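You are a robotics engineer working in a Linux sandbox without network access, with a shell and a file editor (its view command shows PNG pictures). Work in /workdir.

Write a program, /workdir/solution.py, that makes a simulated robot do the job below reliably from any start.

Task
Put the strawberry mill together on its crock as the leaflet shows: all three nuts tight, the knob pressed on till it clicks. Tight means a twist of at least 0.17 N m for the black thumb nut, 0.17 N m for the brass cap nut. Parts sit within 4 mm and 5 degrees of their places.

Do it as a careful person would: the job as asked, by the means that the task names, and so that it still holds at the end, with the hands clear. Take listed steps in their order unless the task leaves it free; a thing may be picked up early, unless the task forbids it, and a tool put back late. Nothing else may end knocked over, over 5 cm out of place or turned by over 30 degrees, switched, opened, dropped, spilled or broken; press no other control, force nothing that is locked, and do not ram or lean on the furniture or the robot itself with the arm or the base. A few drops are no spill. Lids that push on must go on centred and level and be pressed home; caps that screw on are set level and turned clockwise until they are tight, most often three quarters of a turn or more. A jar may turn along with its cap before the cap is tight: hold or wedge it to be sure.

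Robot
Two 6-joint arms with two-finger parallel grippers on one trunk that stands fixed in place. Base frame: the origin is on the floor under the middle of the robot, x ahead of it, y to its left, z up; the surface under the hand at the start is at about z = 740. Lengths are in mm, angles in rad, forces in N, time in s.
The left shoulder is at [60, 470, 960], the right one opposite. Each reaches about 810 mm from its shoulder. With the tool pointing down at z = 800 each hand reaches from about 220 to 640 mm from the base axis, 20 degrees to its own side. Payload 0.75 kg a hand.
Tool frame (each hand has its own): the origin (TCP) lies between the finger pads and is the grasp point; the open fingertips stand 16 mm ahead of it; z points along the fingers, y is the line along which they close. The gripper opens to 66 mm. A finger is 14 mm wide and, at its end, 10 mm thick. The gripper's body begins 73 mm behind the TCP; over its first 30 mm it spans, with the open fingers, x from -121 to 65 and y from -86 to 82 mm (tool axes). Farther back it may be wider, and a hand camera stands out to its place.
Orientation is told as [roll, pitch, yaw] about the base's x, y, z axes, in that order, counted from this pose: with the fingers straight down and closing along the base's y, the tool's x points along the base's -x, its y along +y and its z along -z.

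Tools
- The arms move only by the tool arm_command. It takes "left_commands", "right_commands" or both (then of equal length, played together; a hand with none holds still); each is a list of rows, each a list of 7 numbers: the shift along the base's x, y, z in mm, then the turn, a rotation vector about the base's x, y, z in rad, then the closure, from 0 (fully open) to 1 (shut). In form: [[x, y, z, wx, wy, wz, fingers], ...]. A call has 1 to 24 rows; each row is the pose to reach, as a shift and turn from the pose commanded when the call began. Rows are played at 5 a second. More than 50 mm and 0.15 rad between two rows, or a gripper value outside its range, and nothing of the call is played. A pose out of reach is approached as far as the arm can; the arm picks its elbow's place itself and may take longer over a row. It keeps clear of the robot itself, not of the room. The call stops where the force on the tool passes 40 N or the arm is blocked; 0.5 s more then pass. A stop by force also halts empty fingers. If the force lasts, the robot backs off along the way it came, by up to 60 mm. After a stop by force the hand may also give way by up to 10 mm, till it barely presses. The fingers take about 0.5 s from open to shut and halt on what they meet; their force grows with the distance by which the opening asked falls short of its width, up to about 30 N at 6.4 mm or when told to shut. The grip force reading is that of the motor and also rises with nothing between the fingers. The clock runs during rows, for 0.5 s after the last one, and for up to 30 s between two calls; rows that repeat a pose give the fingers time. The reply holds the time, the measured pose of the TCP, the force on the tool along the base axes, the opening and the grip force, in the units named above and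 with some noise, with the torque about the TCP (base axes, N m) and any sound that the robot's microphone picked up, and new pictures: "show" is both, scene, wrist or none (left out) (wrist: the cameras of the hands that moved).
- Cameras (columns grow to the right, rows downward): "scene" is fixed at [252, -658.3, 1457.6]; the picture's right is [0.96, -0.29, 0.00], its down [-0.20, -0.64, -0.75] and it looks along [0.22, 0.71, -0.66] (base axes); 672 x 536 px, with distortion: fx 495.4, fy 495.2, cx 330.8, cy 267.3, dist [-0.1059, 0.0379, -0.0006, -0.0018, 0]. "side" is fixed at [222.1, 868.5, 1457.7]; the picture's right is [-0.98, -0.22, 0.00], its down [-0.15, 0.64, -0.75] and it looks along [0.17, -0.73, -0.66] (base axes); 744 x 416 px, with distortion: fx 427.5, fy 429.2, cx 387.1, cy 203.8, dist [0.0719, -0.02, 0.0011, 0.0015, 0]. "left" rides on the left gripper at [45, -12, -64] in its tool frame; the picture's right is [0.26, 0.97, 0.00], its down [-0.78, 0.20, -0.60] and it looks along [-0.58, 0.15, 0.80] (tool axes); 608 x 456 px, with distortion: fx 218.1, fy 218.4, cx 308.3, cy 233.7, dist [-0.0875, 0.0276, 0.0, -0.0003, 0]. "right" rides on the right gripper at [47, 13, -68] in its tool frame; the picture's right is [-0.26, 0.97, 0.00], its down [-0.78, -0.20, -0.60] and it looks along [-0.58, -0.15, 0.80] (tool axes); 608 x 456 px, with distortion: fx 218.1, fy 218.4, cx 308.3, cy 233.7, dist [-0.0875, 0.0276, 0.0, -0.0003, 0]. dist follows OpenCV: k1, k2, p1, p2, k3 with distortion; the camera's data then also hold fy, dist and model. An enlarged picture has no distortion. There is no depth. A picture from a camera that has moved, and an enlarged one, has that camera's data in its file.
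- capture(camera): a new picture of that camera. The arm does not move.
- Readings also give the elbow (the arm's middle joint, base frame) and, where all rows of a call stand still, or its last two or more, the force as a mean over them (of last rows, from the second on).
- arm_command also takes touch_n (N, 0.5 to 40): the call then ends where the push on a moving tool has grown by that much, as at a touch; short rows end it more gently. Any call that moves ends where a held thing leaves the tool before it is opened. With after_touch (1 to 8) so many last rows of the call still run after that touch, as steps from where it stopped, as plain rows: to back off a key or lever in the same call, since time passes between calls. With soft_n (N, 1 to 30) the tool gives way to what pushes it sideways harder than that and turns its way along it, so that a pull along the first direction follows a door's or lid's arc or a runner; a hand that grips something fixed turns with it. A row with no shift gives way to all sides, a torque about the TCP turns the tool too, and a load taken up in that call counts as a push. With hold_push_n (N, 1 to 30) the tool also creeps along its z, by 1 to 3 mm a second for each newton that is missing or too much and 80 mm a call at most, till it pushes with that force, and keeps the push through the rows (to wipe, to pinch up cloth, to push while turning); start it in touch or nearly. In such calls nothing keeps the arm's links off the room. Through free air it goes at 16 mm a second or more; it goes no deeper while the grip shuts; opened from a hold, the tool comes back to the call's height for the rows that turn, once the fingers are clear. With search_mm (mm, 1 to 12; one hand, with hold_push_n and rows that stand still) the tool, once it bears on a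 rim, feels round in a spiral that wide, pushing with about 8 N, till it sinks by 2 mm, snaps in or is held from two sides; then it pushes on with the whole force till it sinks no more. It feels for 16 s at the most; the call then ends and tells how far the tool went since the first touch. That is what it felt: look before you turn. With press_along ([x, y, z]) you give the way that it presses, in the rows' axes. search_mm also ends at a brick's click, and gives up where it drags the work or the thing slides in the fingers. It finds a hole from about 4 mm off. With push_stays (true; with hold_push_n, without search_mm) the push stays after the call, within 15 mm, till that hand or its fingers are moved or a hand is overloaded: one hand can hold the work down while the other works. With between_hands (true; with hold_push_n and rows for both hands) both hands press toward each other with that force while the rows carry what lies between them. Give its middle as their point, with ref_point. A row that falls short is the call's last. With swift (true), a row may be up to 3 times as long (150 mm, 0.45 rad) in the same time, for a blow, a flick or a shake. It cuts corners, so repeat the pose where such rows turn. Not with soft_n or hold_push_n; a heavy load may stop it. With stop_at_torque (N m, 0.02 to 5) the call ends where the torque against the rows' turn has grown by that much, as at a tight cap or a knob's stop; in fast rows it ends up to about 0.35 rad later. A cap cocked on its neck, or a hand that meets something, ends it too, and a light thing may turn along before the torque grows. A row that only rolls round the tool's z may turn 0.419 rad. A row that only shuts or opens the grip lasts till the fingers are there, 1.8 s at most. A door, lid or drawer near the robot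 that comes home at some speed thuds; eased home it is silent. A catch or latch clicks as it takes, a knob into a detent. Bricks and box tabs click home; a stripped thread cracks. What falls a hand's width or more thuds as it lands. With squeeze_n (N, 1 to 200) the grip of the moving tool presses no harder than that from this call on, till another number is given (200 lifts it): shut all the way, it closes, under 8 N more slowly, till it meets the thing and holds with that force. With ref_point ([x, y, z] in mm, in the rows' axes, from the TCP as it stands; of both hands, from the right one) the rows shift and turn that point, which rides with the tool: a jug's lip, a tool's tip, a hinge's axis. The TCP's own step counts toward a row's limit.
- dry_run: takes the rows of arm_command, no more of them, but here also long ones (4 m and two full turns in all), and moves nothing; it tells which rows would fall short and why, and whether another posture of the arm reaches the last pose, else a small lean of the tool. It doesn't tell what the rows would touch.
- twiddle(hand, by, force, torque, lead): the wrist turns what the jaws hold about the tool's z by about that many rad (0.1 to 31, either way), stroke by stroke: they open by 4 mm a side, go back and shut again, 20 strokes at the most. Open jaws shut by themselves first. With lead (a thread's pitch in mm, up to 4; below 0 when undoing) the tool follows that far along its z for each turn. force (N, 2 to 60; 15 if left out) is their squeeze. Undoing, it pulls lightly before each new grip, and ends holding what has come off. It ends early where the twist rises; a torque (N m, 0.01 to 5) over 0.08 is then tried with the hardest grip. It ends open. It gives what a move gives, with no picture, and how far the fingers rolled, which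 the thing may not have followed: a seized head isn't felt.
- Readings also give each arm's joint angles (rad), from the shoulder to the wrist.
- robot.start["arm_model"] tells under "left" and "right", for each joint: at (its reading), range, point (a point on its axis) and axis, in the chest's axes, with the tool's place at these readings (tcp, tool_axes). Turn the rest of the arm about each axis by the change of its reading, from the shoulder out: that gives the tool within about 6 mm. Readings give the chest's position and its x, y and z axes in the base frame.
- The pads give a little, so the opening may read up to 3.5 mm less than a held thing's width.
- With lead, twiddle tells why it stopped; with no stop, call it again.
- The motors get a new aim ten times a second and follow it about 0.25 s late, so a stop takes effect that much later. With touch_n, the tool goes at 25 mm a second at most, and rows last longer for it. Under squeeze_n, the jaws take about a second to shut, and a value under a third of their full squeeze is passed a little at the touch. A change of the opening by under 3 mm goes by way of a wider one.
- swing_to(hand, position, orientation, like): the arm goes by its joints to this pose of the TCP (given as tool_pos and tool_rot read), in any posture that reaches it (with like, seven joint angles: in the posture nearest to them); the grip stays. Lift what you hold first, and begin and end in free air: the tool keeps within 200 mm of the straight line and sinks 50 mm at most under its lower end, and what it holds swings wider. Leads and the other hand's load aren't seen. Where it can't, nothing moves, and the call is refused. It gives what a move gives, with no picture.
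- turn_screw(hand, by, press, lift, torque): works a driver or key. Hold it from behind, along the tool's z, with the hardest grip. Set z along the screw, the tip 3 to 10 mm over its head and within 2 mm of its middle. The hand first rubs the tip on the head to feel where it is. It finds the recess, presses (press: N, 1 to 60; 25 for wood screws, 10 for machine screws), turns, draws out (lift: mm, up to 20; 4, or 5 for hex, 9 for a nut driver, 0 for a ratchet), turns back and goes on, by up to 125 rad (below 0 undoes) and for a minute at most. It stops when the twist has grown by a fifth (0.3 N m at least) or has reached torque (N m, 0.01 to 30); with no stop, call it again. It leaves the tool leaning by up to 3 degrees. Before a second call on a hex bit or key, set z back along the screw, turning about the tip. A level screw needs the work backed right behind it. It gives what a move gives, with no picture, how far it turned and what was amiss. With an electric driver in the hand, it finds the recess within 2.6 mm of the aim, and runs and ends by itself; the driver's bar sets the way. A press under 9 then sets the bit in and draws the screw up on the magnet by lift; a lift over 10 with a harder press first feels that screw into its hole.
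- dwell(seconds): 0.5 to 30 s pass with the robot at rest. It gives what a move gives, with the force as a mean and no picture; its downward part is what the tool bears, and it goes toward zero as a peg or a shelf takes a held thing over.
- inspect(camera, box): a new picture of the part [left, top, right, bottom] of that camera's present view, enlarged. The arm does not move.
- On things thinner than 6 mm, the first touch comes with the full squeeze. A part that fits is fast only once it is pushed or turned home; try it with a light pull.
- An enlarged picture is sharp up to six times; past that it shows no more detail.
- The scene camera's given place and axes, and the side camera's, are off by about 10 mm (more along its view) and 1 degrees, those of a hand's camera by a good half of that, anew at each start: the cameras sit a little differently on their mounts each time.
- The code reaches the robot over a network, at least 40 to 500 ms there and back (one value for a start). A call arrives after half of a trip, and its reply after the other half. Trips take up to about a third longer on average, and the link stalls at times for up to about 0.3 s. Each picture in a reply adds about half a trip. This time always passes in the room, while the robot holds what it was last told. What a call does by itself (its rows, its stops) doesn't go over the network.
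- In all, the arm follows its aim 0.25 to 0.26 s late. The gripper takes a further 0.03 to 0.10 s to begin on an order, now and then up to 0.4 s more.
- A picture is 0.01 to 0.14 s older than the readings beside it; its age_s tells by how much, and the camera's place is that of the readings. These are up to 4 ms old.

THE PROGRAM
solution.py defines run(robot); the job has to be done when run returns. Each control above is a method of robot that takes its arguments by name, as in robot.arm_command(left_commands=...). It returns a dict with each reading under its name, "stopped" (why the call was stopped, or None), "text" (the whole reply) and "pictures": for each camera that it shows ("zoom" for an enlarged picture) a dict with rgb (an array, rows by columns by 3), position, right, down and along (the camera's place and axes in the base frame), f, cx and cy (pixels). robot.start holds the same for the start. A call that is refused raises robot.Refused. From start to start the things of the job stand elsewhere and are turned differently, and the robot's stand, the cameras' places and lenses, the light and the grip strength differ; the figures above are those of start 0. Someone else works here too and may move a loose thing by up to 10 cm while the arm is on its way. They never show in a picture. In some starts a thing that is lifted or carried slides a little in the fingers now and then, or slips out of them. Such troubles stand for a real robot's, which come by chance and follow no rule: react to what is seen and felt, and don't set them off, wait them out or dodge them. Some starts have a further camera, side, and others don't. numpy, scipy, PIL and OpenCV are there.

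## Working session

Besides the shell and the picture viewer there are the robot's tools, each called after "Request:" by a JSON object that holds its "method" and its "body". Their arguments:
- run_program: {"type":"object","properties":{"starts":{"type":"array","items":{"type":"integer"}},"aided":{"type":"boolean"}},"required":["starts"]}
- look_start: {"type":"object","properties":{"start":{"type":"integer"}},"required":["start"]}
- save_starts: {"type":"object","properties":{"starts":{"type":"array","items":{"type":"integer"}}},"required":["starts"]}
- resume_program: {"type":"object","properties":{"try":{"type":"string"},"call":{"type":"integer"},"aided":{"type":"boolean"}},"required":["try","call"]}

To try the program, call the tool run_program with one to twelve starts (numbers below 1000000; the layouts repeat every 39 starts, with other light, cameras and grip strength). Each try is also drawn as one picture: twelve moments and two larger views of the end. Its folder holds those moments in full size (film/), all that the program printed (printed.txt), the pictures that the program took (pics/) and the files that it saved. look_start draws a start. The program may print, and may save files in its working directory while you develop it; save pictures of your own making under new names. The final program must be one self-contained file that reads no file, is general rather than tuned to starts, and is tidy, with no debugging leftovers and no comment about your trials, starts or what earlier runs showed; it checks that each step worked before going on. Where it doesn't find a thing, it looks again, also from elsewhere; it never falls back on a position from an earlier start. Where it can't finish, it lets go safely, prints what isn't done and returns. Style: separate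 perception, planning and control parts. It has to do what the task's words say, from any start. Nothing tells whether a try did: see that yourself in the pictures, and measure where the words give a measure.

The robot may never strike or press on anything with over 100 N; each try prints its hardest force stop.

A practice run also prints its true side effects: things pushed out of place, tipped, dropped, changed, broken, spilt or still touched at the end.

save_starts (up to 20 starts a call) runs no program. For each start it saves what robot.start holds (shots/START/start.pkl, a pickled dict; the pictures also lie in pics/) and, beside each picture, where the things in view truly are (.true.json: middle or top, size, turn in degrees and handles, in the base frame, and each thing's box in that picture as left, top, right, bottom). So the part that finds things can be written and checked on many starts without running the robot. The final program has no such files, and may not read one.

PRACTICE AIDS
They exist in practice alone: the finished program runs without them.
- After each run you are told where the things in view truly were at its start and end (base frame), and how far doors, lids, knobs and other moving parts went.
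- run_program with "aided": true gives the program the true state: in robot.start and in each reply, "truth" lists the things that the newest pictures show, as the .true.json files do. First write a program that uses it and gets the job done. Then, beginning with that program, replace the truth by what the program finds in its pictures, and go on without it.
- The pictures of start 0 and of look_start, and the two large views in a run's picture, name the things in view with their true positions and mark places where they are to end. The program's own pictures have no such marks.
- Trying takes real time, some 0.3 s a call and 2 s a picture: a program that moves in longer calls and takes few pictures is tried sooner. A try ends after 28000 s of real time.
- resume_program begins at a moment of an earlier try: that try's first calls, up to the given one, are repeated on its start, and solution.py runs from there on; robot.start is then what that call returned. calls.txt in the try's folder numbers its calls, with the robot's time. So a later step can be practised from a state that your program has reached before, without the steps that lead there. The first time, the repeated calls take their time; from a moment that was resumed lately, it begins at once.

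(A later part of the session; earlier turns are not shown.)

```bash
cd /workdir; cat src/90_job.py src/70_scout.py; cat dev/h2.py; cat dev/harness.py dev/main.py
```

```text
# =============================================================================
# The job
# =============================================================================

MOST_SETBACKS = 7       # for one step


class Assembly(Fastener):
    """The leaflet's steps in their order, and what to do when one goes wrong."""

    def __init__(self, robot):
        super().__init__(robot)
        self.explored = False

    def find_lost(self, name):
        """Search for all that is missing; the crock and the part for this step must turn up."""
        if name in self.missing and norm(self.missing[name] - self.seats(name)[0][:3, 3]) < 130:
            self.find_on_mill(name)
        if 'crock' in self.missing and not self.find('crock'):
            raise Setback('the crock is not to be found')
        for other in [lost for lost in self.missing if lost != name]:
            self.find(other, rounds=1)
        if (name in self.missing or name not in self.world.things) and not (self.find(name) or self.find_on_mill(name)):
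            raise Setback(f'the {name} is not to be found')

    def step(self, name):
        self.find_lost(name)
        if name in self.mill:
            arm = self.reach_for(name)
        else:
            crock = self.world.frame('crock')
            ill_placed = name == 'hopper' or self.planner.awkwardness(crock[:2, 3], yaw_of(crock), [name]) > 3.5
            if ill_placed and self.world.frame(name)[2, 3] < TABLE + 40:
                self.arrange()
            self.link.clicked = False
            arm = self.put_on(name)
        if name in UPRIGHT:
            self.fasten(arm, name)
        self.undone.remove(name)
        snapshot(self, name[:3])  #dev

    def make_safe(self):
        """Leave both hands empty and clear of the work."""
        for arm in sorted(self.arms, key=lambda arm: arm.joints[4] < 0):
            if arm.held == 'knob' and self.link.clicked:
                self.world.put('knob', arm.load)
                self.mill.append('knob')
                arm.held = None
            if arm.held:
                self.put_away(arm)
            if not arm.held:
                self.withdraw(arm)

    def build(self):
        setbacks, troubled = collections.Counter(), False
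        while self.undone and setbacks[self.undone[0]] < MOST_SETBACKS:
            name = self.undone[0]
            try:
                if troubled:
                    self.make_safe()
                if not self.explored:
                    self.explore()
                    self.explored = True
                    snapshot(self, 'map')  #dev
                self.step(name)
                troubled = False
            except Exception as setback:
                print(f'A setback on the way to the {name}: {setback}.')
                log('SETBACK', name, setback, '' if isinstance(setback, Setback) else traceback.format_exc())  #dev
                self.planner.shunned += [self.latest] if self.latest else []
                self.latest = None
                setbacks[name] += 1
                troubled = True

    def touch_up(self):
        try:
            self.centre_hopper()
        except Exception as setback:
            print(f'The hopper is left as it sits in the crock: {setback}.')

    def stand_down(self):
        """Take the hands out of the way, and tell what is not done."""
        if self.undone:
            print(f'The mill is not finished. Not in place or not fast: {", ".join(self.undone)}.')
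            self.make_safe()
        for arm in self.arms:
            with contextlib.suppress(Setback):
                self.park(arm)


def run(robot):
    job = Assembly(robot)
    job.build()
    if not job.undone:
        job.touch_up()
    job.stand_down()


# =============================================================================
# Finding things
# =============================================================================

# Where a hand stops to survey the table: reach from its shoulder, turn towards the middle and lean, in degrees.
SURVEYS = (((300, 0, -10), (530, 15, 0), (530, 42, 0), (400, 45, -10), (300, 22, -10)),
           ((260, -20, -20), (500, -8, 10), (570, 25, 20), (560, 52, 20), (430, 62, -5), (380, 30, -15)))
# The things that the arms are calibrated on: their heights, and views as distance, lean, sway and roll.
CROCK_VIEWS = ((150, 10, 0, 0), (110, 25, 0, 70))
TRAY_VIEWS = ((190, 0, 0, 0), (150, 30, 0, 0), (130, 15, 15, 80), (130, 15, -15, -80), (120, 15, 0, 150))
LANDMARKS = dict(crock=(TABLE, CROCK_VIEWS), hopper=(TABLE + TRAY_FLOOR, TRAY_VIEWS), bar=(TABLE + 16, TRAY_VIEWS))


class Scout(Workshop):
    """Calibrates the arms and keeps the world's picture true."""

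    def __init__(self, robot):
        super().__init__(robot)
        self.pictures = []      # the latest survey
        self.calibrated = False

    def survey(self, stations):
        self.pictures = []
        for arm in self.arms:
            self.park(self.other(arm))
            arm.set_gap(FULL_GAP)
            for reach, inward, lean in stations:
                way = -np.sign(arm.shoulder[1]) * inward * DEG
                station = pose((*(arm.shoulder + reach * heading(way))[:2], TABLE + 270), pointing(way, lean * DEG))
                if self.planner.route(arm, station):
                    self.travel(arm, station)
                    self.pictures.append(arm.photograph())

    def top_view(self, pictures):
        for picture in pictures:
            arm = self.arms[picture.side == 'right']
            picture.frame, picture.free = arm.calibration.tool(picture.joints) @ arm.calibration.mount, arm.clear_view
        return TopView(pictures)

    def usable(self, arm):
        """The survey's pictures that suit an arm: till both are calibrated, only its own."""
        return [p for p in self.pictures if self.calibrated or p.side == arm.side]

    def map_fixtures(self, pictures):
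        view = self.top_view(pictures)
        self.world.table = view.table()
        if self.calibrated or 'leaflet' not in self.world.things:
            self.world.put('leaflet', view.leaflet(self.world.others('leaflet')))
        for name, frame in view.trays().items() if self.calibrated else ():
            self.world.put(name, frame)

    def view_from(self, arm, point, distance, lean=0, sway=0, roll=0):
        """Move a hand to where its camera sees a point; False if it can't."""
        tool = self.planner.viewpoint(arm, point, distance, lean * DEG, sway * DEG, roll * DEG)
        if tool is None or self.planner.route(arm, tool) is None:
            return False
        self.travel(arm, tool)
        return True

    def examine(self, arm, name, place):
        """Look closely at a place for a part.  If it is there, note its pose and give the fit."""
        world, shape = self.world, SHAPES[name]
        names = [n for n in self.mill if n in world.things] if name == 'crock' else []
        rest = dict(crock=0, bar=8, crank=6).get(name, 0)
        height = world.support(place) + rest if self.calibrated else LANDMARKS[name][0]
        guess = pose((*(place - shape.middle)[:2], height))
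        distance = 170 if name in LANDMARKS else 130
        if not self.view_from(arm, carry(guess, shape.middle), distance, 10 * (name == 'crock')):
            return None
        doubt = Doubt(20, 10, dict(crank=40, bar=8, hopper=8).get(name, 3) * DEG, np.pi)
        if name in LANDMARKS:
            doubt = Doubt(35, 10, doubt.tilt, np.pi) if self.calibrated else Doubt(50, 20, 7 * DEG, np.pi)
        bodies = [Body(shape, guess)]
        if len(names) > 1:
            move = guess @ inverse(world.frame('crock'))
            bodies = [world.things[n].moved(move) for n in names if n in ('hopper', 'bar')]
        fit = self.sight(arm, bodies, doubt, [] if names else self.in_view(arm))
        fit.frame = fit.move @ guess
        taken = [b for n, b in world.things.items() if n not in (name, *names) and n.split()[-1] in LOOKS]
        least = POOR_FIT if len(names) > 1 else GOOD_FIT - 0.08 * (name in LANDMARKS)
        if fit.score < least or any(norm(b.middle - carry(fit.frame, shape.middle)) < 18 for b in taken):
            return None
        frame = levelled(name, fit.frame)
        if names:
            old = world.frame('crock')
            yaw = yaw_of(old) + wrap(yaw_of(frame) - yaw_of(old), np.pi)
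            world.move(names, standing(*frame[:2, 3], TABLE, yaw) @ inverse(old))
        else:
            world.put(name, frame)
        return fit

    def searches(self, name, arm):
        """Sets of pictures to search for a part, each with the number of places worth a closer look."""
        near = self.missing.get(name)
        if near is None:
            yield self.usable(arm), 1 if self.calibrated else 3
            near = self.missing.get(name)
        if near is not None:
            arm, pictures = arm or self.planner.nearest(near), []
            arm.set_gap(FULL_GAP)
            middle, out = np.array([*near[:2], TABLE + 60 * (name == 'crock')]), heading(bearing(near - arm.shoulder))
            for along in (-70, 50):
                if self.view_from(arm, middle + along * out, 220):
                    pictures.append(arm.photograph())
            yield pictures, 2
        for stations in SURVEYS[::-1]:
            self.survey(stations)
            yield self.usable(arm), 4

    def find(self, name, arm=None, rounds=4):
        """Search for a part: on the map, round its last place, then in new surveys.  Give the fit, or None."""
        world = self.world
        skipped = self.mill if name == 'crock' else [name]
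        if name != 'crock':
            world.things.pop(name, None)
        look, lift = ('hopper', 60) if name == 'crock' and len(self.mill) > 1 else (name, 0)
        for pictures, count in itertools.islice(self.searches(name, arm), rounds):
            known = [body for other, body in world.things.items() if other not in skipped and 'tray' not in other]
            for place in self.top_view(pictures).candidates(look, known, world.table, lift)[:count] if pictures else ():
                fit = self.examine(arm or self.planner.nearest(place), name, place)
                if fit:
                    self.missing.pop(name, None)
                    return fit
                self.missing.setdefault(name, place)
        return None

    def calibrate(self):
        """Learn the arms' errors from views of the crock and of the large part on each arm's tray."""
        sightings, labels = [], {}
        for arm, own in zip(self.arms, ('hopper', 'bar')):
            pictures = self.usable(arm)
            arm.clear_view = cv2.dilate(finger_mask(pictures), np.ones((15, 15), np.uint8)) == 0
            if not find_mount(arm.calibration, pictures, arm.gap):
                print(f'The {arm.side} camera does not show its fingers clearly.')
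            self.map_fixtures(pictures)
            for name in ('crock', own):
                height, views = LANDMARKS[name]
                for distance, lean, sway, roll in views:
                    roll *= np.sign(arm.shoulder[1]) if name == 'crock' else 1
                    fit = None
                    if name in labels:
                        if not self.view_from(arm, self.world.things[name].middle, distance, lean, sway, roll):
                            continue
                        known = sum(s.calibration is arm.calibration for s in sightings) > 3
                        doubt = Doubt(20, 10, 3 * DEG, 4 * DEG) if known else Doubt(45, 20, 7 * DEG, 9 * DEG)
                        fit = self.sight(arm, [self.world.things[name]], doubt)
                        fit.frame = fit.move @ self.world.frame(name)
                        if fit.score < GOOD_FIT - 0.1:
                            self.missing[name], fit = self.world.frame(name)[:3, 3], None
                    if fit is None:
                        fit = self.find(name, arm)
                        if fit is None:
                            raise Setback(f'the {name} is not to be found')
                        if name not in labels or norm(fit.frame[:2, 3] - places[labels[name]][:2, 3]) > 50:
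                            labels[name] = (name, len(sightings))
                    sightings.append(Sighting(arm.calibration, labels[name], height, fit.frame, fit))
                    places = adjust(sightings)
                    for seen, label in labels.items():
                        self.world.put(seen, places[label])
            self.park(arm)
        self.calibrated = True
        log('misfits', [round(s.misfit) for s in sightings], labels)  #dev

    def explore(self):
        """Calibrate the arms and find the fixtures and the parts, the plainest ones first."""
        if not self.calibrated:
            self.survey(SURVEYS[0])
            self.calibrate()
        self.map_fixtures(self.pictures)
        for name in ('sieve', 'paddle', 'knob', 'cap', 'nut', 'second nut', 'crank'):
            if name not in self.world.things:
                self.find(name, rounds=3)
        self.world.clutter = self.top_view(self.pictures).clutter(self.world.others('left tray', 'right tray'))
exec(open('/workdir/dev/lib.py').read())
import os,re
def lf(f):
    d=pickle.load(open(f,'rb')); p=Picture.__new__(Picture); vars(p).update(d['pic']); p._tones={}; p.rgb=cv2.imdecode(np.frombuffer(d['png'],np.uint8),1)
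    return p,[Body(shape_named(n),F) for n,F in d['bodies']],[(n,Body(shape_named(n),F)) for n,F in d['blockers']],Doubt(**d['doubt']),d
for run in sorted(glob.glob('/workdir/runs/04[789]_*')+glob.glob('/workdir/runs/050_*')):
    L=open(run+'/log.txt').read().split('\n'); calls=[]
    for k,l in enumerate(L):
        if '] holding' in l:
            c=[int(m[1:m.index(']')]) for m in L[k-2:k] if 'locate crank' in m]
            if len(c)==2: calls.append((c,l.split()[-1]))
    for c,gap in calls:
        p,B,K,D,d=lf(run+f'/fit{c[0]:04d}_crank.pkl'); p2,B2,K2,D2,d2=lf(run+f'/fit{c[1]:04d}_crank.pkl')
        tip=lambda F:carry(F,(56,0,8)); end=tip(d2['move']@B2[0].frame); out=[(d['score'],tip(d['move']@B[0].frame)-end)]
        for names in (('cap',),('cap','bar','hopper')):
            f=locate(p,B+[b for n,b in K if n in names],[b for n,b in K if n not in names],D); out.append((f.score,tip(f.move@B[0].frame)-end))
        print(os.path.basename(run),gap,(end-tip(B[0].frame)).round(),round(d2['score'],2),' | '.join(f'{s:.2f} {v.round(0)}' for s,v in out))


import pickle, traceback, os, sys, time
np.set_printoptions(linewidth=200,suppress=True,precision=2)
NAMES={'stoneware crock':'crock','mill hopper':'hopper','sieve disc':'sieve','mill paddle':'paddle','red bridge bar':'bar','mill crank':'crank','black thumb nut':'nut','brass cap nut':'cap','red crank knob':'knob','yellow hopper tray':'left tray','yellow crank tray':'right tray','mill leaflet':'leaflet'}
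SIX=np.array([1,1,1,57.3,57.3,57.3])
def true_frame(t):
    F=standing(t['centre'][0],t['centre'][1],t['foot_top_z'][0],t['yaw']*DEG)
    if 'tray' in t['name']: return F@standing(0,0,0,np.pi/2)
    if 'leaflet' in t['name']: return F@standing(0,0,0,np.pi/2)@pose([-96,0,0])
    return F@pose([-26.7,0,0]) if t['name']=='mill crank' else F
LOG=open('log.txt','w')
def log(*a): print(f'[{REC.count()}]',*[(round(x,2) if isinstance(x,float) else x) for x in a],file=LOG,flush=True)
class Recorder:
    def __init__(s,robot,offset=0):
        s._r=robot; s.start=robot.start; s.Refused=robot.Refused; s.log=[('start',{},s._strip(robot.start))]; s.offset=offset; s.truth=robot.start.get('truth',[])
    def count(s): return s.offset+len(s.log)-1
    def _strip(s,r):
        r=dict(r); r['pictures']={k:{a:b for a,b in p.items() if a!='rgb'} for k,p in r.get('pictures',{}).items()}
        return r
    def __getattr__(s,name):
        def f(**k):
            r=getattr(s._r,name)(**k); s.log.append((name,k,s._strip(r)))
            if r.get('truth'): s.truth=r['truth']
            if r.get('stopped'): log('STOPPED',name,r['stopped'])
            for l in r['text'].split('\n'):
                if 'sound' in l or 'heard' in l or 'click' in l or 'thud' in l: log('SOUND',l)
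            return r
        return f
    def save(s): pickle.dump(s.log,open('rec.pkl','wb'))
def overlay(pic,bodies=(),blockers=(),text=''):
    im=(255*(pic.rgb[:,:,::-1]/255.)**0.75).astype(np.uint8)
    if len(bodies):
        P=visible_edges(pic,bodies,blockers,300)[:,:3]
        for u,v in np.round(pic.project(P)).astype(int): im[min(v,im.shape[0]-1),max(u-1,0):u+1]=(0,255,0)
    cv2.putText(im,text,(3,14),0,.5,(0,0,0),3); cv2.putText(im,text,(3,14),0,.5,(255,255,255),1)
    return im
def shape_name(shape):
    return next((n for n,s in SHAPES.items() if s is shape),None) or ('finger',next(k for k,s in FINGERS.items() if s is shape))
_locate=locate
def locate(picture,bodies,blockers,doubt,**k):
    t=time.process_time(); fit=_locate(picture,bodies,blockers,doubt); names='+'.join(shape_name(b.shape) for b in bodies)
    d=difference(np.eye(4),fit.move,bodies[0].middle)*SIX
    log('locate',names,fit.score,fit.count,d.round(1),time.process_time()-t)
    tag=f'fit{REC.count():04d}_{names}'
    while os.path.exists(tag+'.jpg'): tag+='_'
    cv2.imwrite(tag+'.jpg',overlay(picture,[b.moved(fit.move) for b in bodies],blockers,f'{REC.count()} {names} {fit.score:.2f} {fit.count}'),[1,92])
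    pickle.dump(dict(pic={k:v for k,v in vars(picture).items() if k not in('_tones','rgb')},png=cv2.imencode('.png',picture.rgb)[1].tobytes(),bodies=[(shape_name(b.shape),b.frame) for b in bodies],blockers=[(shape_name(b.shape),b.frame) for b in blockers],doubt=vars(doubt),move=fit.move,score=fit.score),open(tag+'.pkl','wb'))
    return fit
def snapshot(job,tag):
    if tag=='map': log('world',{n:b.frame[:3,3].round().tolist() for n,b in job.world.things.items()})
    plain=lambda o,skip:{k:v for k,v in vars(o).items() if k not in skip}
    pickle.dump(dict(call=REC.count(),start=FIRST,readings={k:v for k,v in job.link.readings.items() if k!='pictures'},
        job=plain(job,('link','arms','world','planner','pictures','latest')),
        world=plain(job.world,('things',)),things={n:b.frame for n,b in job.world.things.items()},
        arms=[(plain(a,('link','chain','calibration','lens','friction')),plain(a.calibration,('chain',))) for a in job.arms],friction=[vars(a.friction) for a in job.arms]),open(f'ck_{tag}.pkl','wb'))
    log('checkpoint',tag,'t',job.link.readings.get('time'),'cpu',round(time.process_time()),'MB',__import__('resource').getrusage(0).ru_maxrss//1024,time.strftime('%H:%M'))
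def resumed(robot): return len(robot.start.get('pictures',()))<3
def begin(robot,cls,resume=None):
    global REC,FIRST
    if resume is None and resumed(robot):
        import glob
        found=[]
        for f in sorted(glob.glob('/workdir/runs/*/ck_*.pkl'))[::-1]:
            if f.split('/')[3]<'041': break
            r=pickle.load(open(f,'rb'))['readings']
            found.append((round(sum(norm(np.subtract(r[k],robot.start[k])) for k in('left_tool_pos','right_tool_pos','left_finger_gap','right_finger_gap')),0),-os.path.getmtime(f),f))
        d,_,f=min(found); resume=f.split('/')[3],f.split('ck_')[1][:-4]; print('resumed',resume,d)
    if resume is None:
        REC=Recorder(robot); FIRST={k:v for k,v in robot.start.items() if k!='pictures'}; FIRST['pictures']={k:{**p,'rgb':np.zeros_like(p['rgb'][:,:,:1])} for k,p in robot.start['pictures'].items() if k in('left','right')}
        return cls(REC)
    ck=pickle.load(open(f'/workdir/runs/{resume[0]}/ck_{resume[1]}.pkl','rb')); FIRST=ck['start']
    REC=Recorder(robot,ck['call']); now=robot.start; REC.start=FIRST; job=cls(REC)
    job.link.readings.update(ck['readings']); job.link.readings.update(now)
    vars(job).update(ck['job']); vars(job.world).update(ck['world'])
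    for n,F in ck['things'].items(): job.world.put(n,F)
    for a,(d,c) in zip(job.arms,ck['arms']): vars(a).update(d); vars(a.calibration).update(c); a.take_readings()
    for a,f in zip(job.arms,ck.get('friction',())): vars(a.friction).update(f)
    return job
def truths(name=None):
    return [(NAMES[t['name']],t['centre'],t.get('yaw'),t.get('tilt'),t.get('foot_top_z')) for t in REC.truth if t['name'] in NAMES and (name is None or NAMES[t['name']] in name)]
def side_shot(camera='scene',point=None,half=60):
    """a zoomed picture from a fixed camera, for the developer's eyes"""
    d=json.load(open(f'/workdir/start0/pics/000_{camera}.json')); d['rgb']=np.zeros((9,9,3)); px=Picture(d).project(np.array(point,float))
    r=REC.inspect(camera=camera,box=[int(px[0]-half),int(px[1]-half*.75),int(px[0]+half),int(px[1]+half*.75)])
    cv2.imwrite(f'fit{REC.count():04d}_{camera}.jpg',overlay(Picture(r['pictures']['zoom']),text=str(REC.count())))
def err(A,seat):
    F=A.tool@A.grip; return (difference(seat,F,seat[:3,3])*SIX).round(1)
MOVES=open('moves.txt','w'); _follow=Arm.follow
def follow(self,waypoints,**k):
    q=self.joints; l=self.friction.lead.copy(); r=_follow(self,waypoints,**k); f=lambda v:' '.join(f'{x*1000:6.1f}' for x in v)
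    print(REC.count(),self.side[0],'F' if k.get('free',True) else 'c',len(waypoints),'want',f(waypoints[-1]-q),'| miss',f(self.joints-waypoints[-1]),'| lead',f(self.friction.lead),'| band',f(self.friction.band),file=MOVES,flush=True); return r
Arm.follow=follow
import json
def run(robot):
    try: main(robot)
    except Exception: print(REC.count(),traceback.format_exc().strip().split('\n')[-1][:200]); log(traceback.format_exc())
    finally: REC.save()
def main(robot):
    job=begin(robot,Assembly)
    job.build()
    if not job.undone: job.touch_up()
    job.stand_down()
    print('undone',job.undone,job.link.readings['time'])
```

```bash
cd /workdir; cat src/20_fit.py; cat src/15_parts.py
```

```text
# =============================================================================
# Perception
# =============================================================================

class Picture:
    """One camera picture, with the pose at which the camera is taken to be."""

    def __init__(self, data, frame=None):
        self.rgb = np.asarray(data['rgb'])
        self.height, self.width = self.rgb.shape[:2]
        self.focal = np.array([data['f'], data.get('fy', data['f'])], float)
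        self.centre = np.array([data['cx'], data['cy']], float)
        self.distortion = np.array(data['dist'], float) if 'dist' in data else None
        axes = np.column_stack([data['right'], data['down'], data['along']])
        self.told = pose(data['position'], Rotation.from_matrix(axes).as_matrix())
        self.frame = self.told if frame is None else frame
        self._tones = {}

    @property
    def eye(self):
        return self.frame[:3, 3]

    def project(self, points):
        """Pixels of points; those behind the camera land far outside the picture."""
        local = (np.asarray(points, float) - self.eye) @ self.frame[:3, :3]
        depth = local[..., 2]
        x, y = local[..., 0] / np.maximum(depth, 1e-3), local[..., 1] / np.maximum(depth, 1e-3)
        if self.distortion is not None:
            k1, k2, p1, p2 = self.distortion[:4]
            r2 = np.minimum(x * x + y * y, 4.0)
            gain = 1 + k1 * r2 + k2 * r2 * r2
            x, y = (x * gain + 2 * p1 * x * y + p2 * (r2 + 2 * x * x),
                    y * gain + p1 * (r2 + 2 * y * y) + 2 * p2 * x * y)
        pixels = np.stack([x, y], -1) * self.focal + self.centre
        return np.where(depth[..., None] > 1, np.clip(pixels, -1e4, 1e4), -1e4)

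    def rays(self, pixels):
        flat = (np.asarray(pixels, float).reshape(-1, 1, 2) - self.centre) / self.focal
        if self.distortion is not None:
            flat = cv2.undistortPointsIter(flat, np.eye(3), self.distortion, None, None,
                                           (cv2.TERM_CRITERIA_COUNT, 30, 0))
        flat = flat.reshape(-1, 2)
        return unit(np.c_[flat, np.ones(len(flat))] @ self.frame[:3, :3].T)

    def shows(self, pixels, margin=2):
        return ((pixels >= margin) & (pixels <= (self.width - 1 - margin, self.height - 1 - margin))).all(-1)

    def pixels_per_mm(self, point):
        return self.focal[0] / max((point - self.eye) @ self.frame[:3, 2], 20.0)

    def tones(self, blur):
        """Brightness and two colour contrasts, on a scale that is fair to dark things."""
        if blur not in self._tones:
            r, g, b = cv2.split(np.log(cv2.GaussianBlur(self.rgb.astype(np.float32), (0, 0), blur) + 30))
            self._tones[blur] = cv2.merge([(r + g + b) / 3, 0.9 * (r - b), 0.9 * (r - g)])
        return self._tones[blur]

    def sample(self, image, pixels):
        pixels = pixels.astype(np.float32)
        return cv2.remap(image, pixels[..., 0], pixels[..., 1], cv2.INTER_LINEAR, borderMode=cv2.BORDER_REPLICATE)


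class Body:
    """A shape at a pose."""

    def __init__(self, shape, frame):
        self.shape, self.frame = shape, frame

    def hides(self, points, eye):
        back = inverse(self.frame)
        return self.shape.hides(carry(back, points), carry(back, eye))

    def distances(self, points, most):
        """How far the points are outside the surface, up to a limit."""
        tree, local = self.shape.surface(), carry(inverse(self.frame), points)
        near = np.all((local > tree.mins - most) & (local < tree.maxes + most), axis=1)
        found = np.full(len(points), float(most))
        found[near] = np.minimum(tree.query(local[near], distance_upper_bound=most)[0], most)
        found[near] *= np.where(self.shape.contains(local[near]), -1, 1)
        return found

    def moved(self, move):
        return Body(self.shape, move @ self.frame)

    @property
    def middle(self):
        return carry(self.frame, self.shape.middle)


def visible_edges(picture, bodies, blockers=(), limit=500):
    """Samples of the bodies' edges that the picture should show."""
    found = []
    for body in bodies:
        rows = body.shape.edges_from(carry(inverse(body.frame), picture.eye))
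        found.append(np.c_[carry(body.frame, rows[:, :3]), rows[:, 3:6] @ body.frame[:3, :3].T, rows[:, 6:]])
    found = np.vstack(found)
    found = found[picture.shows(picture.project(found[:, :3]), 3)]
    found = found[np.abs(np.sum(unit(found[:, :3] - picture.eye) * found[:, 3:6], 1)) < 0.97]
    found = thinned(found, 2 * limit)
    for body in [*blockers, *bodies]:
        found = found[~body.hides(found[:, :3], picture.eye)]
    return thinned(found, limit)


def thinned(rows, limit):
    return rows if len(rows) <= limit else rows[np.linspace(0, len(rows) - 1, limit).astype(int)]


def pixel_normals(picture, edges):
    pixels = picture.project(edges[:, :3])
    along = unit(picture.project(edges[:, :3] + 0.1 * edges[:, 3:6]) - pixels)
    return pixels, np.c_[-along[:, 1], along[:, 0]]


def edge_jacobian(picture, edges, centre):
    """How far each edge moves across itself in the picture with a shift and a turn about centre."""
    pixels, normals = pixel_normals(picture, edges)
    gradient = np.column_stack([np.sum((picture.project(edges[:, :3] + 0.05 * axis) - pixels) * normals, 1) / 0.05
                                for axis in np.eye(3)])
    return np.c_[gradient, np.cross(edges[:, :3] - centre, gradient)]


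def vagueness(picture, bodies, blockers):
    """How ill a picture would tell where the ends of the mill's ears are, in mm."""
    edges, centre = visible_edges(picture, bodies, blockers, 2000), bodies[0].middle
    jacobian = edge_jacobian(picture, edges, centre)
    spread = np.linalg.inv(jacobian.T @ jacobian / 10 + loosely(5, 1 * DEG, 3 * DEG))
    return float(np.sqrt(np.diag(spread) @ (1, 1, 1, 0, 0, STUD_X ** 2)))


EDGE_HALF = 0.035


def agreement(change, cues):
    """1 where a change of colour goes the cue's way, 0 where it goes against it."""
    return np.clip(0.6 + np.sum(change * cues, -1) / 0.06, 0, 1) + 0.3 * ~np.any(cues, axis=-1)


def edges_across(picture, pixels, normals, cues, reach, blur, most=6):
    """Edges met along each normal: their offsets in pixels and their clearness from 0 to 1."""
    step = max(0.5, blur / 2)
    count = int(reach / step) + 3
    offsets = np.arange(-count, count + 1) * step
    line = pixels[:, None] + offsets[None, :, None] * normals[:, None]
    aside = np.c_[normals[:, 1], -normals[:, 0]][:, None] * 1.6 * blur
    left, middle, right = (picture.sample(picture.tones(blur), line + k * aside) for k in (-1, 0, 1))
    change = np.gradient((left + middle + right) / 3, step, axis=1) * blur * 2.5
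    slope = np.linalg.norm(change, axis=2)
    askew = np.linalg.norm(right - left, axis=2) / 3.2 * 2.5
    a, b, c = slope[:, :-2], slope[:, 1:-1], slope[:, 2:]
    strength = np.maximum(b - 1.5 * askew[:, 1:-1], 0)
    clearness = strength ** 2 / (strength ** 2 + EDGE_HALF ** 2) * (0.7 + 0.3 * strength / (strength + 0.2))
    clearness *= agreement(change[:, 1:-1], cue_vectors(cues)[:, None])
    clearness *= (b >= a) & (b > c) & picture.shows(line[:, 1:-1], 1)
    place = offsets[1:-1] + step * 0.5 * (a - c) / np.minimum(a - 2 * b + c, -1e-9) * (clearness > 0)
    best = np.argsort(-clearness, axis=1)[:, :most]
    return np.take_along_axis(place, best, 1), np.take_along_axis(clearness, best, 1)


class EdgeEvidence:
    """The edges found in one picture near the predicted edges of some bodies."""

    def __init__(self, picture, bodies, blockers, centre, reach_mm, limit):
        edges = visible_edges(picture, bodies, blockers, limit)
        self.points, self.weights, self.count = edges[:, :3], edges[:, 6], len(edges)
        if self.count < 8:
            return
        depth = np.maximum((self.points - picture.eye) @ picture.frame[:3, 2], 20)
        self.scale = picture.focal[0] / depth
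        reach = float(np.clip(reach_mm * np.median(self.scale), 3, 60))
        blur = 0.8 if reach < 9 else 1.3 if reach < 22 else 2.2
        pixels, normals = pixel_normals(picture, edges)
        self.offsets, self.clearness = edges_across(picture, pixels, normals, edges[:, 7], reach, blur)
        self.jacobian = edge_jacobian(picture, edges, centre)

    def pull(self, move, spread_mm):
        """For a trial move: each sample's miss in pixels, its support and its spread in pixels."""
        spread = np.maximum(spread_mm * self.scale, 0.7)
        miss = self.offsets - (self.jacobian @ move)[:, None]
        near = self.clearness * np.exp(-0.5 * (miss / spread[:, None]) ** 2)
        total = near.sum(1)
        return (near * miss).sum(1) / (total + 1e-9), near.max(1), spread


class Fit:
    """The outcome of fitting: the move that was found and how well the edges agree."""

    def __init__(self, move, score, count, information, centre):
        self.move, self.score, self.count = move, score, count
        self.information, self.centre = information, centre


def refine(views, bodies, centre, prior, reach, finest=0.15, limit=400, start=None):
    """Move the bodies together till their edges lie on the pictures' edges.

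    views holds (picture, blocking bodies); prior is the 6 x 6 information matrix
    of the move, a shift and a turn about centre.
    """
    total = np.zeros(6) if start is None else np.array(start, float)
    reaches = [reach]
    while reaches[-1] > 5 * finest:
        reaches.append(reaches[-1] / 2.2)
    score, count, information = 0.0, 0, prior
    for reach in reaches + reaches[-1:]:
        move = move_about(centre, total)
        moved = [b.moved(move) for b in bodies]
        evidence = [EdgeEvidence(p, moved, blockers, centre + total[:3], reach, limit) for p, blockers in views]
        evidence = [e for e in evidence if e.count >= 8]
        if not evidence:
            return Fit(move, 0.0, 0, 0 * prior, centre)
        step = np.zeros(6)
        for spread in np.geomspace(reach / 2, max(reach / 4.5, finest), 7):
            information, push = prior.copy(), -prior @ (total + step)
            for e in evidence:
                miss, support, pixels = e.pull(step, spread)
                weight = e.weights * support / (support + 0.15) / pixels ** 2 * min(1.0, 80 / e.count)
                information += e.jacobian.T @ (e.jacobian * weight[:, None])
                push += e.jacobian.T @ (weight * miss)
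            step += np.linalg.solve(information, push)
        total = np.r_[total[:3] + step[:3], turn_of(turn(step[3:]) @ turn(total[3:]))]
        count = sum(e.count for e in evidence)
        score = (sum(e.weights @ e.pull(step, 1.5 * finest)[1] for e in evidence)
                 / sum(e.weights.sum() for e in evidence))
    return Fit(move_about(centre, total), float(score), count, information - prior, centre + total[:3])


def loosely(shift, tilt, yaw=None, axis=UP):
    """Information matrix for a move of about this shift, tilt of the axis and turn about it."""
    along = np.outer(axis, axis)
    information = np.zeros((6, 6))
    information[:3, :3] = np.diag(np.ones(3) / np.square(shift))
    information[3:, 3:] = (np.eye(3) - along) / tilt ** 2 + along / (yaw or tilt) ** 2
    return information


class EdgeMaps:
    """How well each pixel of a shrunk picture suits an edge of a given cue and direction."""

    def __init__(self, picture, shrink, span):
        tones = picture.tones(0.8)
        if shrink > 1:
            tones = cv2.resize(tones, None, fx=1 / shrink, fy=1 / shrink, interpolation=cv2.INTER_AREA)
        self.gx, self.gy = (cv2.Sobel(tones, cv2.CV_32F, *order) / 4 for order in ((1, 0), (0, 1)))
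        xx, yy, xy = (self.gx * self.gx).sum(2), (self.gy * self.gy).sum(2), (self.gx * self.gy).sum(2)
        energy = np.hypot(xx - yy, 2 * xy)
        self.angle = 0.5 * np.arctan2(2 * xy, xx - yy)
        self.clearness = energy / (energy + (2.2 * EDGE_HALF) ** 2)
        self.span, self.made = span, {}

    def windows(self, cue, direction):
        """Indexed by row and column, the square of the map around that pixel."""
        key = (abs(cue), (direction + 8 * (cue < 0)) % (16 if cue else 8))
        if key not in self.made:
            angle = key[1] * np.pi / 8
            match = self.clearness * np.exp(-0.5 * (wrap(self.angle - angle, np.pi) / (14 * DEG)) ** 2)
            match = match * agreement(self.gx * np.cos(angle) + self.gy * np.sin(angle), CUES[key[0]])
            wide = cv2.dilate(match.astype(np.float32), np.ones((3, 3), np.uint8))
            wide = cv2.GaussianBlur(wide, (0, 0), 1.0) - cv2.blur(wide, (21, 21)) * 0.5
            self.made[key] = np.lib.stride_tricks.sliding_window_view(
                np.pad(wide, (self.span, self.span + 2)), (2 * self.span + 1,) * 2)
        return self.made[key]


def spaced(limit, step, period=None):
    """Values from -limit to limit, or right round if that covers the period."""
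    if period and 2 * limit >= period:
        count = int(np.ceil(period / step))
        return wrap(np.arange(count) * period / count, period)
    count = int(limit / step + 0.6)
    return np.arange(-count, count + 1) * step


class Doubt:
    """How far a thing may be from where it is expected: across and along the view, tilted and turned."""

    def __init__(self, shift, depth=3.0, tilt=0.4 * DEG, yaw=3 * DEG, pivot=None):
        self.shift, self.depth, self.tilt, self.yaw, self.pivot = shift, depth, tilt, yaw, pivot


def trial_moves(picture, bodies, blockers, centre, doubt, size, grain):
    """The turns and depths worth trying, each with the edges that would then be seen."""
    axis, sight = bodies[0].frame[:3, 2], centre - picture.eye
    step = 2.5 * grain / size
    tilts = [(a, b, 0) for a, b in itertools.product(spaced(doubt.tilt, 2 * step), repeat=2)
             if np.hypot(a, b) < doubt.tilt + step]
    shown, edges = None, None
    for yaw in spaced(doubt.yaw, step, bodies[0].shape.period) if bodies[0].shape.period else [0]:
        if shown is None or abs(yaw - shown) > 12 * DEG:
            shown, move = yaw, move_about(centre, np.r_[0, 0, 0, axis * yaw])
            edges = visible_edges(picture, [b.moved(move) for b in bodies], blockers, 140)
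        for tilt, depth in itertools.product(tilts, spaced(doubt.depth, step * norm(sight))):
            lean = move_about(centre, np.r_[unit(sight) * depth, bodies[0].frame[:3, :3] @ tilt])
            rest = lean @ move_about(centre, np.r_[0, 0, 0, axis * (yaw - shown)])
            if len(edges) >= 12:
                yield rest @ move, np.c_[carry(rest, edges[:, :3]), edges[:, 3:6] @ rest[:3, :3].T, edges[:, 6:]]


def search(picture, trials, centre, reach, grain, keep):
    """Slide each trial's edges across the picture; give the moves that match best."""
    shrink = max(1, int(grain * picture.pixels_per_mm(centre)))
    span = int(np.ceil(reach * picture.pixels_per_mm(centre) / shrink))
    maps = EdgeMaps(picture, shrink, span)
    middle, found = picture.project(centre), []
    for move, edges in trials:
        pixels, normals = pixel_normals(picture, edges)
        directions = np.round(np.arctan2(normals[:, 1], normals[:, 0]) / (np.pi / 8)).astype(int)
        scores = np.zeros((2 * span + 1,) * 2, np.float32)
        for k in np.flatnonzero(picture.shows(pixels)):
            column, row = ((pixels[k] + 0.5) / shrink).astype(int)
            scores += np.float32(edges[k, 6]) * maps.windows(int(edges[k, 7]), directions[k])[row, column]
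        scores /= edges[:, 6].sum()
        peaks = np.argwhere(scores == cv2.dilate(scores, np.ones((5, 5), np.uint8)))
        found += [(scores[v, u], u, v, move) for v, u in peaks[np.argsort(-scores[tuple(peaks.T)])[:2]]]
    moves = []
    for _, u, v, move in sorted(found, key=lambda f: -f[0])[:keep]:
        ray = picture.rays(middle + shrink * np.array([u - span, v - span]))[0]
        moves.append(turned_about(move, picture.eye, turn_between(centre - picture.eye, ray)))
    return moves


def locate(picture, bodies, blockers, doubt):
    """Find some bodies, as one rigid whole, near where they are expected."""
    points = np.vstack([carry(b.frame, b.shape.edges[:, :3]) for b in bodies])
    shown = points[picture.shows(picture.project(points))]
    axis = bodies[0].frame[:3, 2]
    centre = bodies[0].middle if doubt.pivot is None else doubt.pivot
    if doubt.yaw < 10 * DEG and bodies[0].shape.period and len(shown):
        centre = shown.mean(0)
    best = Fit(np.eye(4), 0.0, 0, np.zeros((6, 6)), centre)
    if len(shown) < 12 or not picture.shows(picture.project(centre), -picture.width):
        return best
    size = np.sqrt(np.mean(np.sum((shown - centre) ** 2, 1))) * 1.2
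    pixel = 1 / picture.pixels_per_mm(centre)
    grain = max(np.clip(size / 45, 0.4, 1.6), pixel, doubt.shift / 40, size * doubt.tilt / 14)
    prior = loosely(doubt.shift, doubt.tilt / 2, doubt.yaw / 2, axis)
    sight = unit(centre - picture.eye)
    prior[:3, :3] += np.outer(sight, sight) * ((2 / doubt.depth) ** 2 - doubt.shift ** -2.0)
    trials = trial_moves(picture, bodies, blockers, centre, doubt, size, grain)
    for move in search(picture, trials, centre, doubt.shift, grain, 8 if doubt.tilt > 10 * DEG else 4):
        start = np.r_[carry(move, centre) - centre, turn_of(move)]
        if doubt.yaw > 10 * DEG or doubt.tilt > 10 * DEG:
            lead = move_about(centre, np.r_[0, 0, 0, start[3:] if doubt.tilt > 10 * DEG else axis * (start[3:] @ axis)])
            start = difference(lead, move, centre)
        else:
            lead = np.eye(4)
        fit = refine([(picture, blockers)], [b.moved(lead) for b in bodies], centre, prior,
                     2.5 * grain, max(0.12, 0.4 * pixel), start=start)
        fit.move = fit.move @ lead
        best = max(best, fit, key=lambda f: f.score)
    return best


def crock_shape():
    s = Shape(1.5, np.pi)
    s.ring(69, 105, COOL, skip=lambda x, y: abs(y) < 22)
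    s.ring(62.8, 105, -BRIGHT)
    s.wall(69, 8, 69, 100, weight=0.5)
    s.lathe([(0, 0), (63, 0), (69, 6), (69, 105), (65.9, 106), (62.8, 105), (62.8, 6), (0, 6)])
    ridge = [(14.35, 106), (17.35, 110.6), (21.9, 110.5)]
    for k in (1, -1):
        s.path([(k * 101.9, -k * 19, 102.8), (k * 101.9, k * 19, 102.8)], COOL, 2)
        s.prism(rectangle(k * 64, k * 101.5, -20.6, 20.6), 94, 104.5)
        for j in (1, -1):
            for y, z in ridge:
                s.path([(k * 76.5, j * y, z), (k * 99.5, j * y, z)], weight=2)
            for x in (76, 99.9):
                s.path([(k * x, j * y, z) for y, z in ridge], weight=2)
            s.hull([(k * x, j * y, z) for x in (76, 99.9) for y, z in ridge + [(14.5, 104), (19, 104)]])
    return s


def hopper_shape():
    s = Shape(1.5, np.pi)
    s.ring(68, 49, COOL, skip=lambda x, y: abs(y) < 15)
    s.ring(57.7, 49, -COOL)
    s.ring(46.65, 2.9, COOL)
    s.ring(36.8, 2.9, -COOL)
    s.ring(68, 45.2, weight=0.3, skip=lambda x, y: abs(y) < 15)
    s.lathe([(36.8, 0), (48.7, 0), (60.5, 45.2), (68, 45.2), (68, 49), (57.7, 49), (46.65, 2.9), (36.8, 2.9)])
    for k in (1, -1):
        s.outline([(k * 66.5, -k * 13.3), (k * 99.8, -k * 13.3), (k * 99.8, k * 13.3), (k * 66.5, k * 13.3)],
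                  48.6, COOL, closed=False)
        s.prism(rectangle(k * 63, k * 99.8, -13.3, 13.3), 45.2, 48.6)
        s.pin(3, 48.6, 62.8, 0.9, at=(k * STUD_X, 0))
    return s


def sieve_shape():
    s = Shape(0.8)
    s.ring(44.8, 3, COOL)
    s.ring(44.8, 0, weight=0.3)
    s.rod(44.8, 0, 3)
    s.pin(6, 3, 21, 1.8)
    return s


def paddle_shape():
    s = Shape(0.7, np.pi)
    s.ring(10.3, 24)
    s.wall(10.3, 6, 10.3, 24, weight=0.5)
    s.rod(10.3, 0, 24)
    s.wall(6, 24, 6, 52)
    s.ring(6, 52, weight=0.5)
    s.rod(6, 0, 52)
    corners = hexagon(9.6, -30 * DEG)
    s.outline(corners, 60)
    s.prism(corners, 51, 60)
    for x, y in corners:
        s.path([(x, y, 52), (x, y, 60)])
    s.pin(2.85, 60, 67, 0.8)
    for start in (0, np.pi):
        rim = np.c_[arc(42, start, start + 120.5 * DEG, 13), np.linspace(3, 19, 13)]
        hub = rim * (0.25, 0.25, 1)
        s.path([hub[0], *rim, hub[-1]], DARK)
        for k in range(0, 12, 2):
            patch = np.vstack([rim[k:k + 3], hub[k:k + 3]])
            s.hull(np.vstack([patch - (0, 0, 0.5), patch - (0, 0, 3)]))
    return s


def bar_shape():
    s = Shape(1.0, np.pi)
    holes = [(0, 0, 6.95), (STUD_X, 0, 3.95), (-STUD_X, 0, 3.95)]
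    for z, weight in ((6, 1.0), (0, 0.6)):
        for k in (1, -1):
            s.outline([(-k * 100, -k * 12.9), (k * 100, -k * 12.9)], z, RED, 0.4 * weight, closed=False)
            s.outline([(k * 100, -k * 12.9), (k * 100, k * 12.9)], z, RED, 1.5 * weight, closed=False)
        for x, y, radius in holes:
            s.ring(radius, z, -RED, 1.5, at=(x, y))
    s.prism(rectangle(-100, 100, -13, 13), 0, 6, holes)
    return s


def nut_shape():
    s = Shape(0.5)
    s.ring(12.1, 14, COOL)
    s.ring(3.25, 14, DARK)
    s.wall(12.4, 4.4, 12.4, 13.5, DARK)
    s.ring(12.4, 4.4, DARK, 0.5)
    s.lathe([(0, 0), (8, 0), (8, 4.4), (12.4, 4.4), (12.4, 14), (0, 14)])
    return s


def drum_shape(radius, height, cue):
    """A plain upright cylinder with a chamfered top."""
    s = Shape(0.5)
    s.ring(radius - 1.2, height)
    s.ring(radius, height - 1.2, cue, 0.6)
    s.wall(radius, 0.5, radius, height - 1.2, cue)
    s.ring(radius, 0.5, cue, 0.5)
    s.lathe([(0, 0), (radius, 0), (radius, height - 1.2), (radius - 1.2, height), (0, height)])
    return s


def crank_shape():
    """The origin lies in the hexagon hole, and x points to the pin."""
    s = Shape(0.6, 2 * np.pi)
    half = arc(8.1, 0, 88.6 * DEG, 5, (58.0, 1.1)) + arc(5.25, 88.6 * DEG, np.pi, 5, (-5.9, 5.6))
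    corners = half + [(x, -y) for x, y in half[::-1]]
    s.outline(corners, 8, COOL)
    s.outline(corners, 0, weight=0.3)
    s.outline(hexagon(10.35, 30 * DEG), 8, -COOL)
    s.prism(corners, 0, 8, [(0, 0, 5.4)])
    s.pin(4.0, 8, 26, 1.7, at=(CRANK_ARM, 0))
    return s


def peg_shape(radius, height, chamfer):
    s = Shape(0.25)
    s.pin(radius, 0, height, chamfer)
    return s


def tray_shape(depth, rests):
    """A tray, with x along its long side; rests holds the wooden pieces on it as (outline, height)."""
    s = Shape(3.0, 2 * np.pi)
    x, y = TRAY_HALF
    s.prism(rectangle(-x, x, -y, y), 0, TRAY_FLOOR)
    for k in (1, -1):
        s.prism(rectangle(k * (x - RIM), k * x, -y, y), 0, depth)
        s.prism(rectangle(-x, x, k * (y - RIM), k * y), 0, depth)
    for corners, height in rests:
        s.prism(corners, 0, height)
    return s


def leaflet_shape():
    """The board that leans back; the origin is the middle of its foot."""
    s = Shape(3.0, 2 * np.pi)
    s.hull([(x, y, z) for x, z in ((0, 0), (195, 0), (195, 268), (0, 6)) for y in (-215, 215)])
    return s


def finger_shape(side):
    """One finger of the shut gripper, in the tool's frame; side is the sign of its y."""
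    front, rear, outer = (8.35, 0, 16), (-1.55, 0, 16), (8.35, 1.6, 16)
    front_root, rear_root, outer_root = (18.3, 5.3, -35), (-22.4, 5.75, -45), (18.7, 23.9, -35)
    mirror = np.array([1, side, 1.0])
    s = Shape(0.8)
    s.path(np.array([front, rear]) * mirror, weight=3)
    for a, b, share in ((rear, rear_root, 0.7), (outer, outer_root, 0.6)):
        s.path(np.array([a, a + share * np.subtract(b, a)]) * mirror)
    s.hull(np.array([front, rear, outer, (-1.55, 1.6, 16), front_root, rear_root, outer_root, (-22.4, 26, -45),
                     (21, 7, -44), (21, 26, -44), (18, 7, -60), (18, 26, -60), (-22, 7, -60), (-22, 26, -60)]) * mirror)
    return s


STUD_X = 86.0
CRANK_ARM = 56.0
TRAY_HALF, TRAY_FLOOR, RIM = np.array([160.0, 120.0]), 4.0, 5.0
SHAPES = dict(crock=crock_shape(), hopper=hopper_shape(), sieve=sieve_shape(), paddle=paddle_shape(),
              bar=bar_shape(), nut=nut_shape(), crank=crank_shape(),
              cap=drum_shape(11.5, 17, WARM), knob=drum_shape(11, 34, RED))
SHAPES.update({'left tray': tray_shape(18, [(rectangle(-90, -80, -65, -55), 20)]),
               'right tray': tray_shape(16, [(rectangle(x - 6, x + 6, 0, 100), 16) for x in (-50, 50)]
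                                        + [(rectangle(x - 6, x + 6, -85, -35), 16) for x in (65, 95)]),
               'leaflet': leaflet_shape(), 'second nut': SHAPES['nut']})
SHAPES.update({'stud': peg_shape(3, 8.2, 0.9), 'thread': peg_shape(2.85, 7.4, 0.8), 'sieve pin': peg_shape(6, 18, 1.8)})
FINGERS = {side: finger_shape(side) for side in (1, -1)}


def fingers_at(tool, gap):
    return [Body(shape, tool @ pose((0, side * gap / 2, 0))) for side, shape in FINGERS.items()]
```

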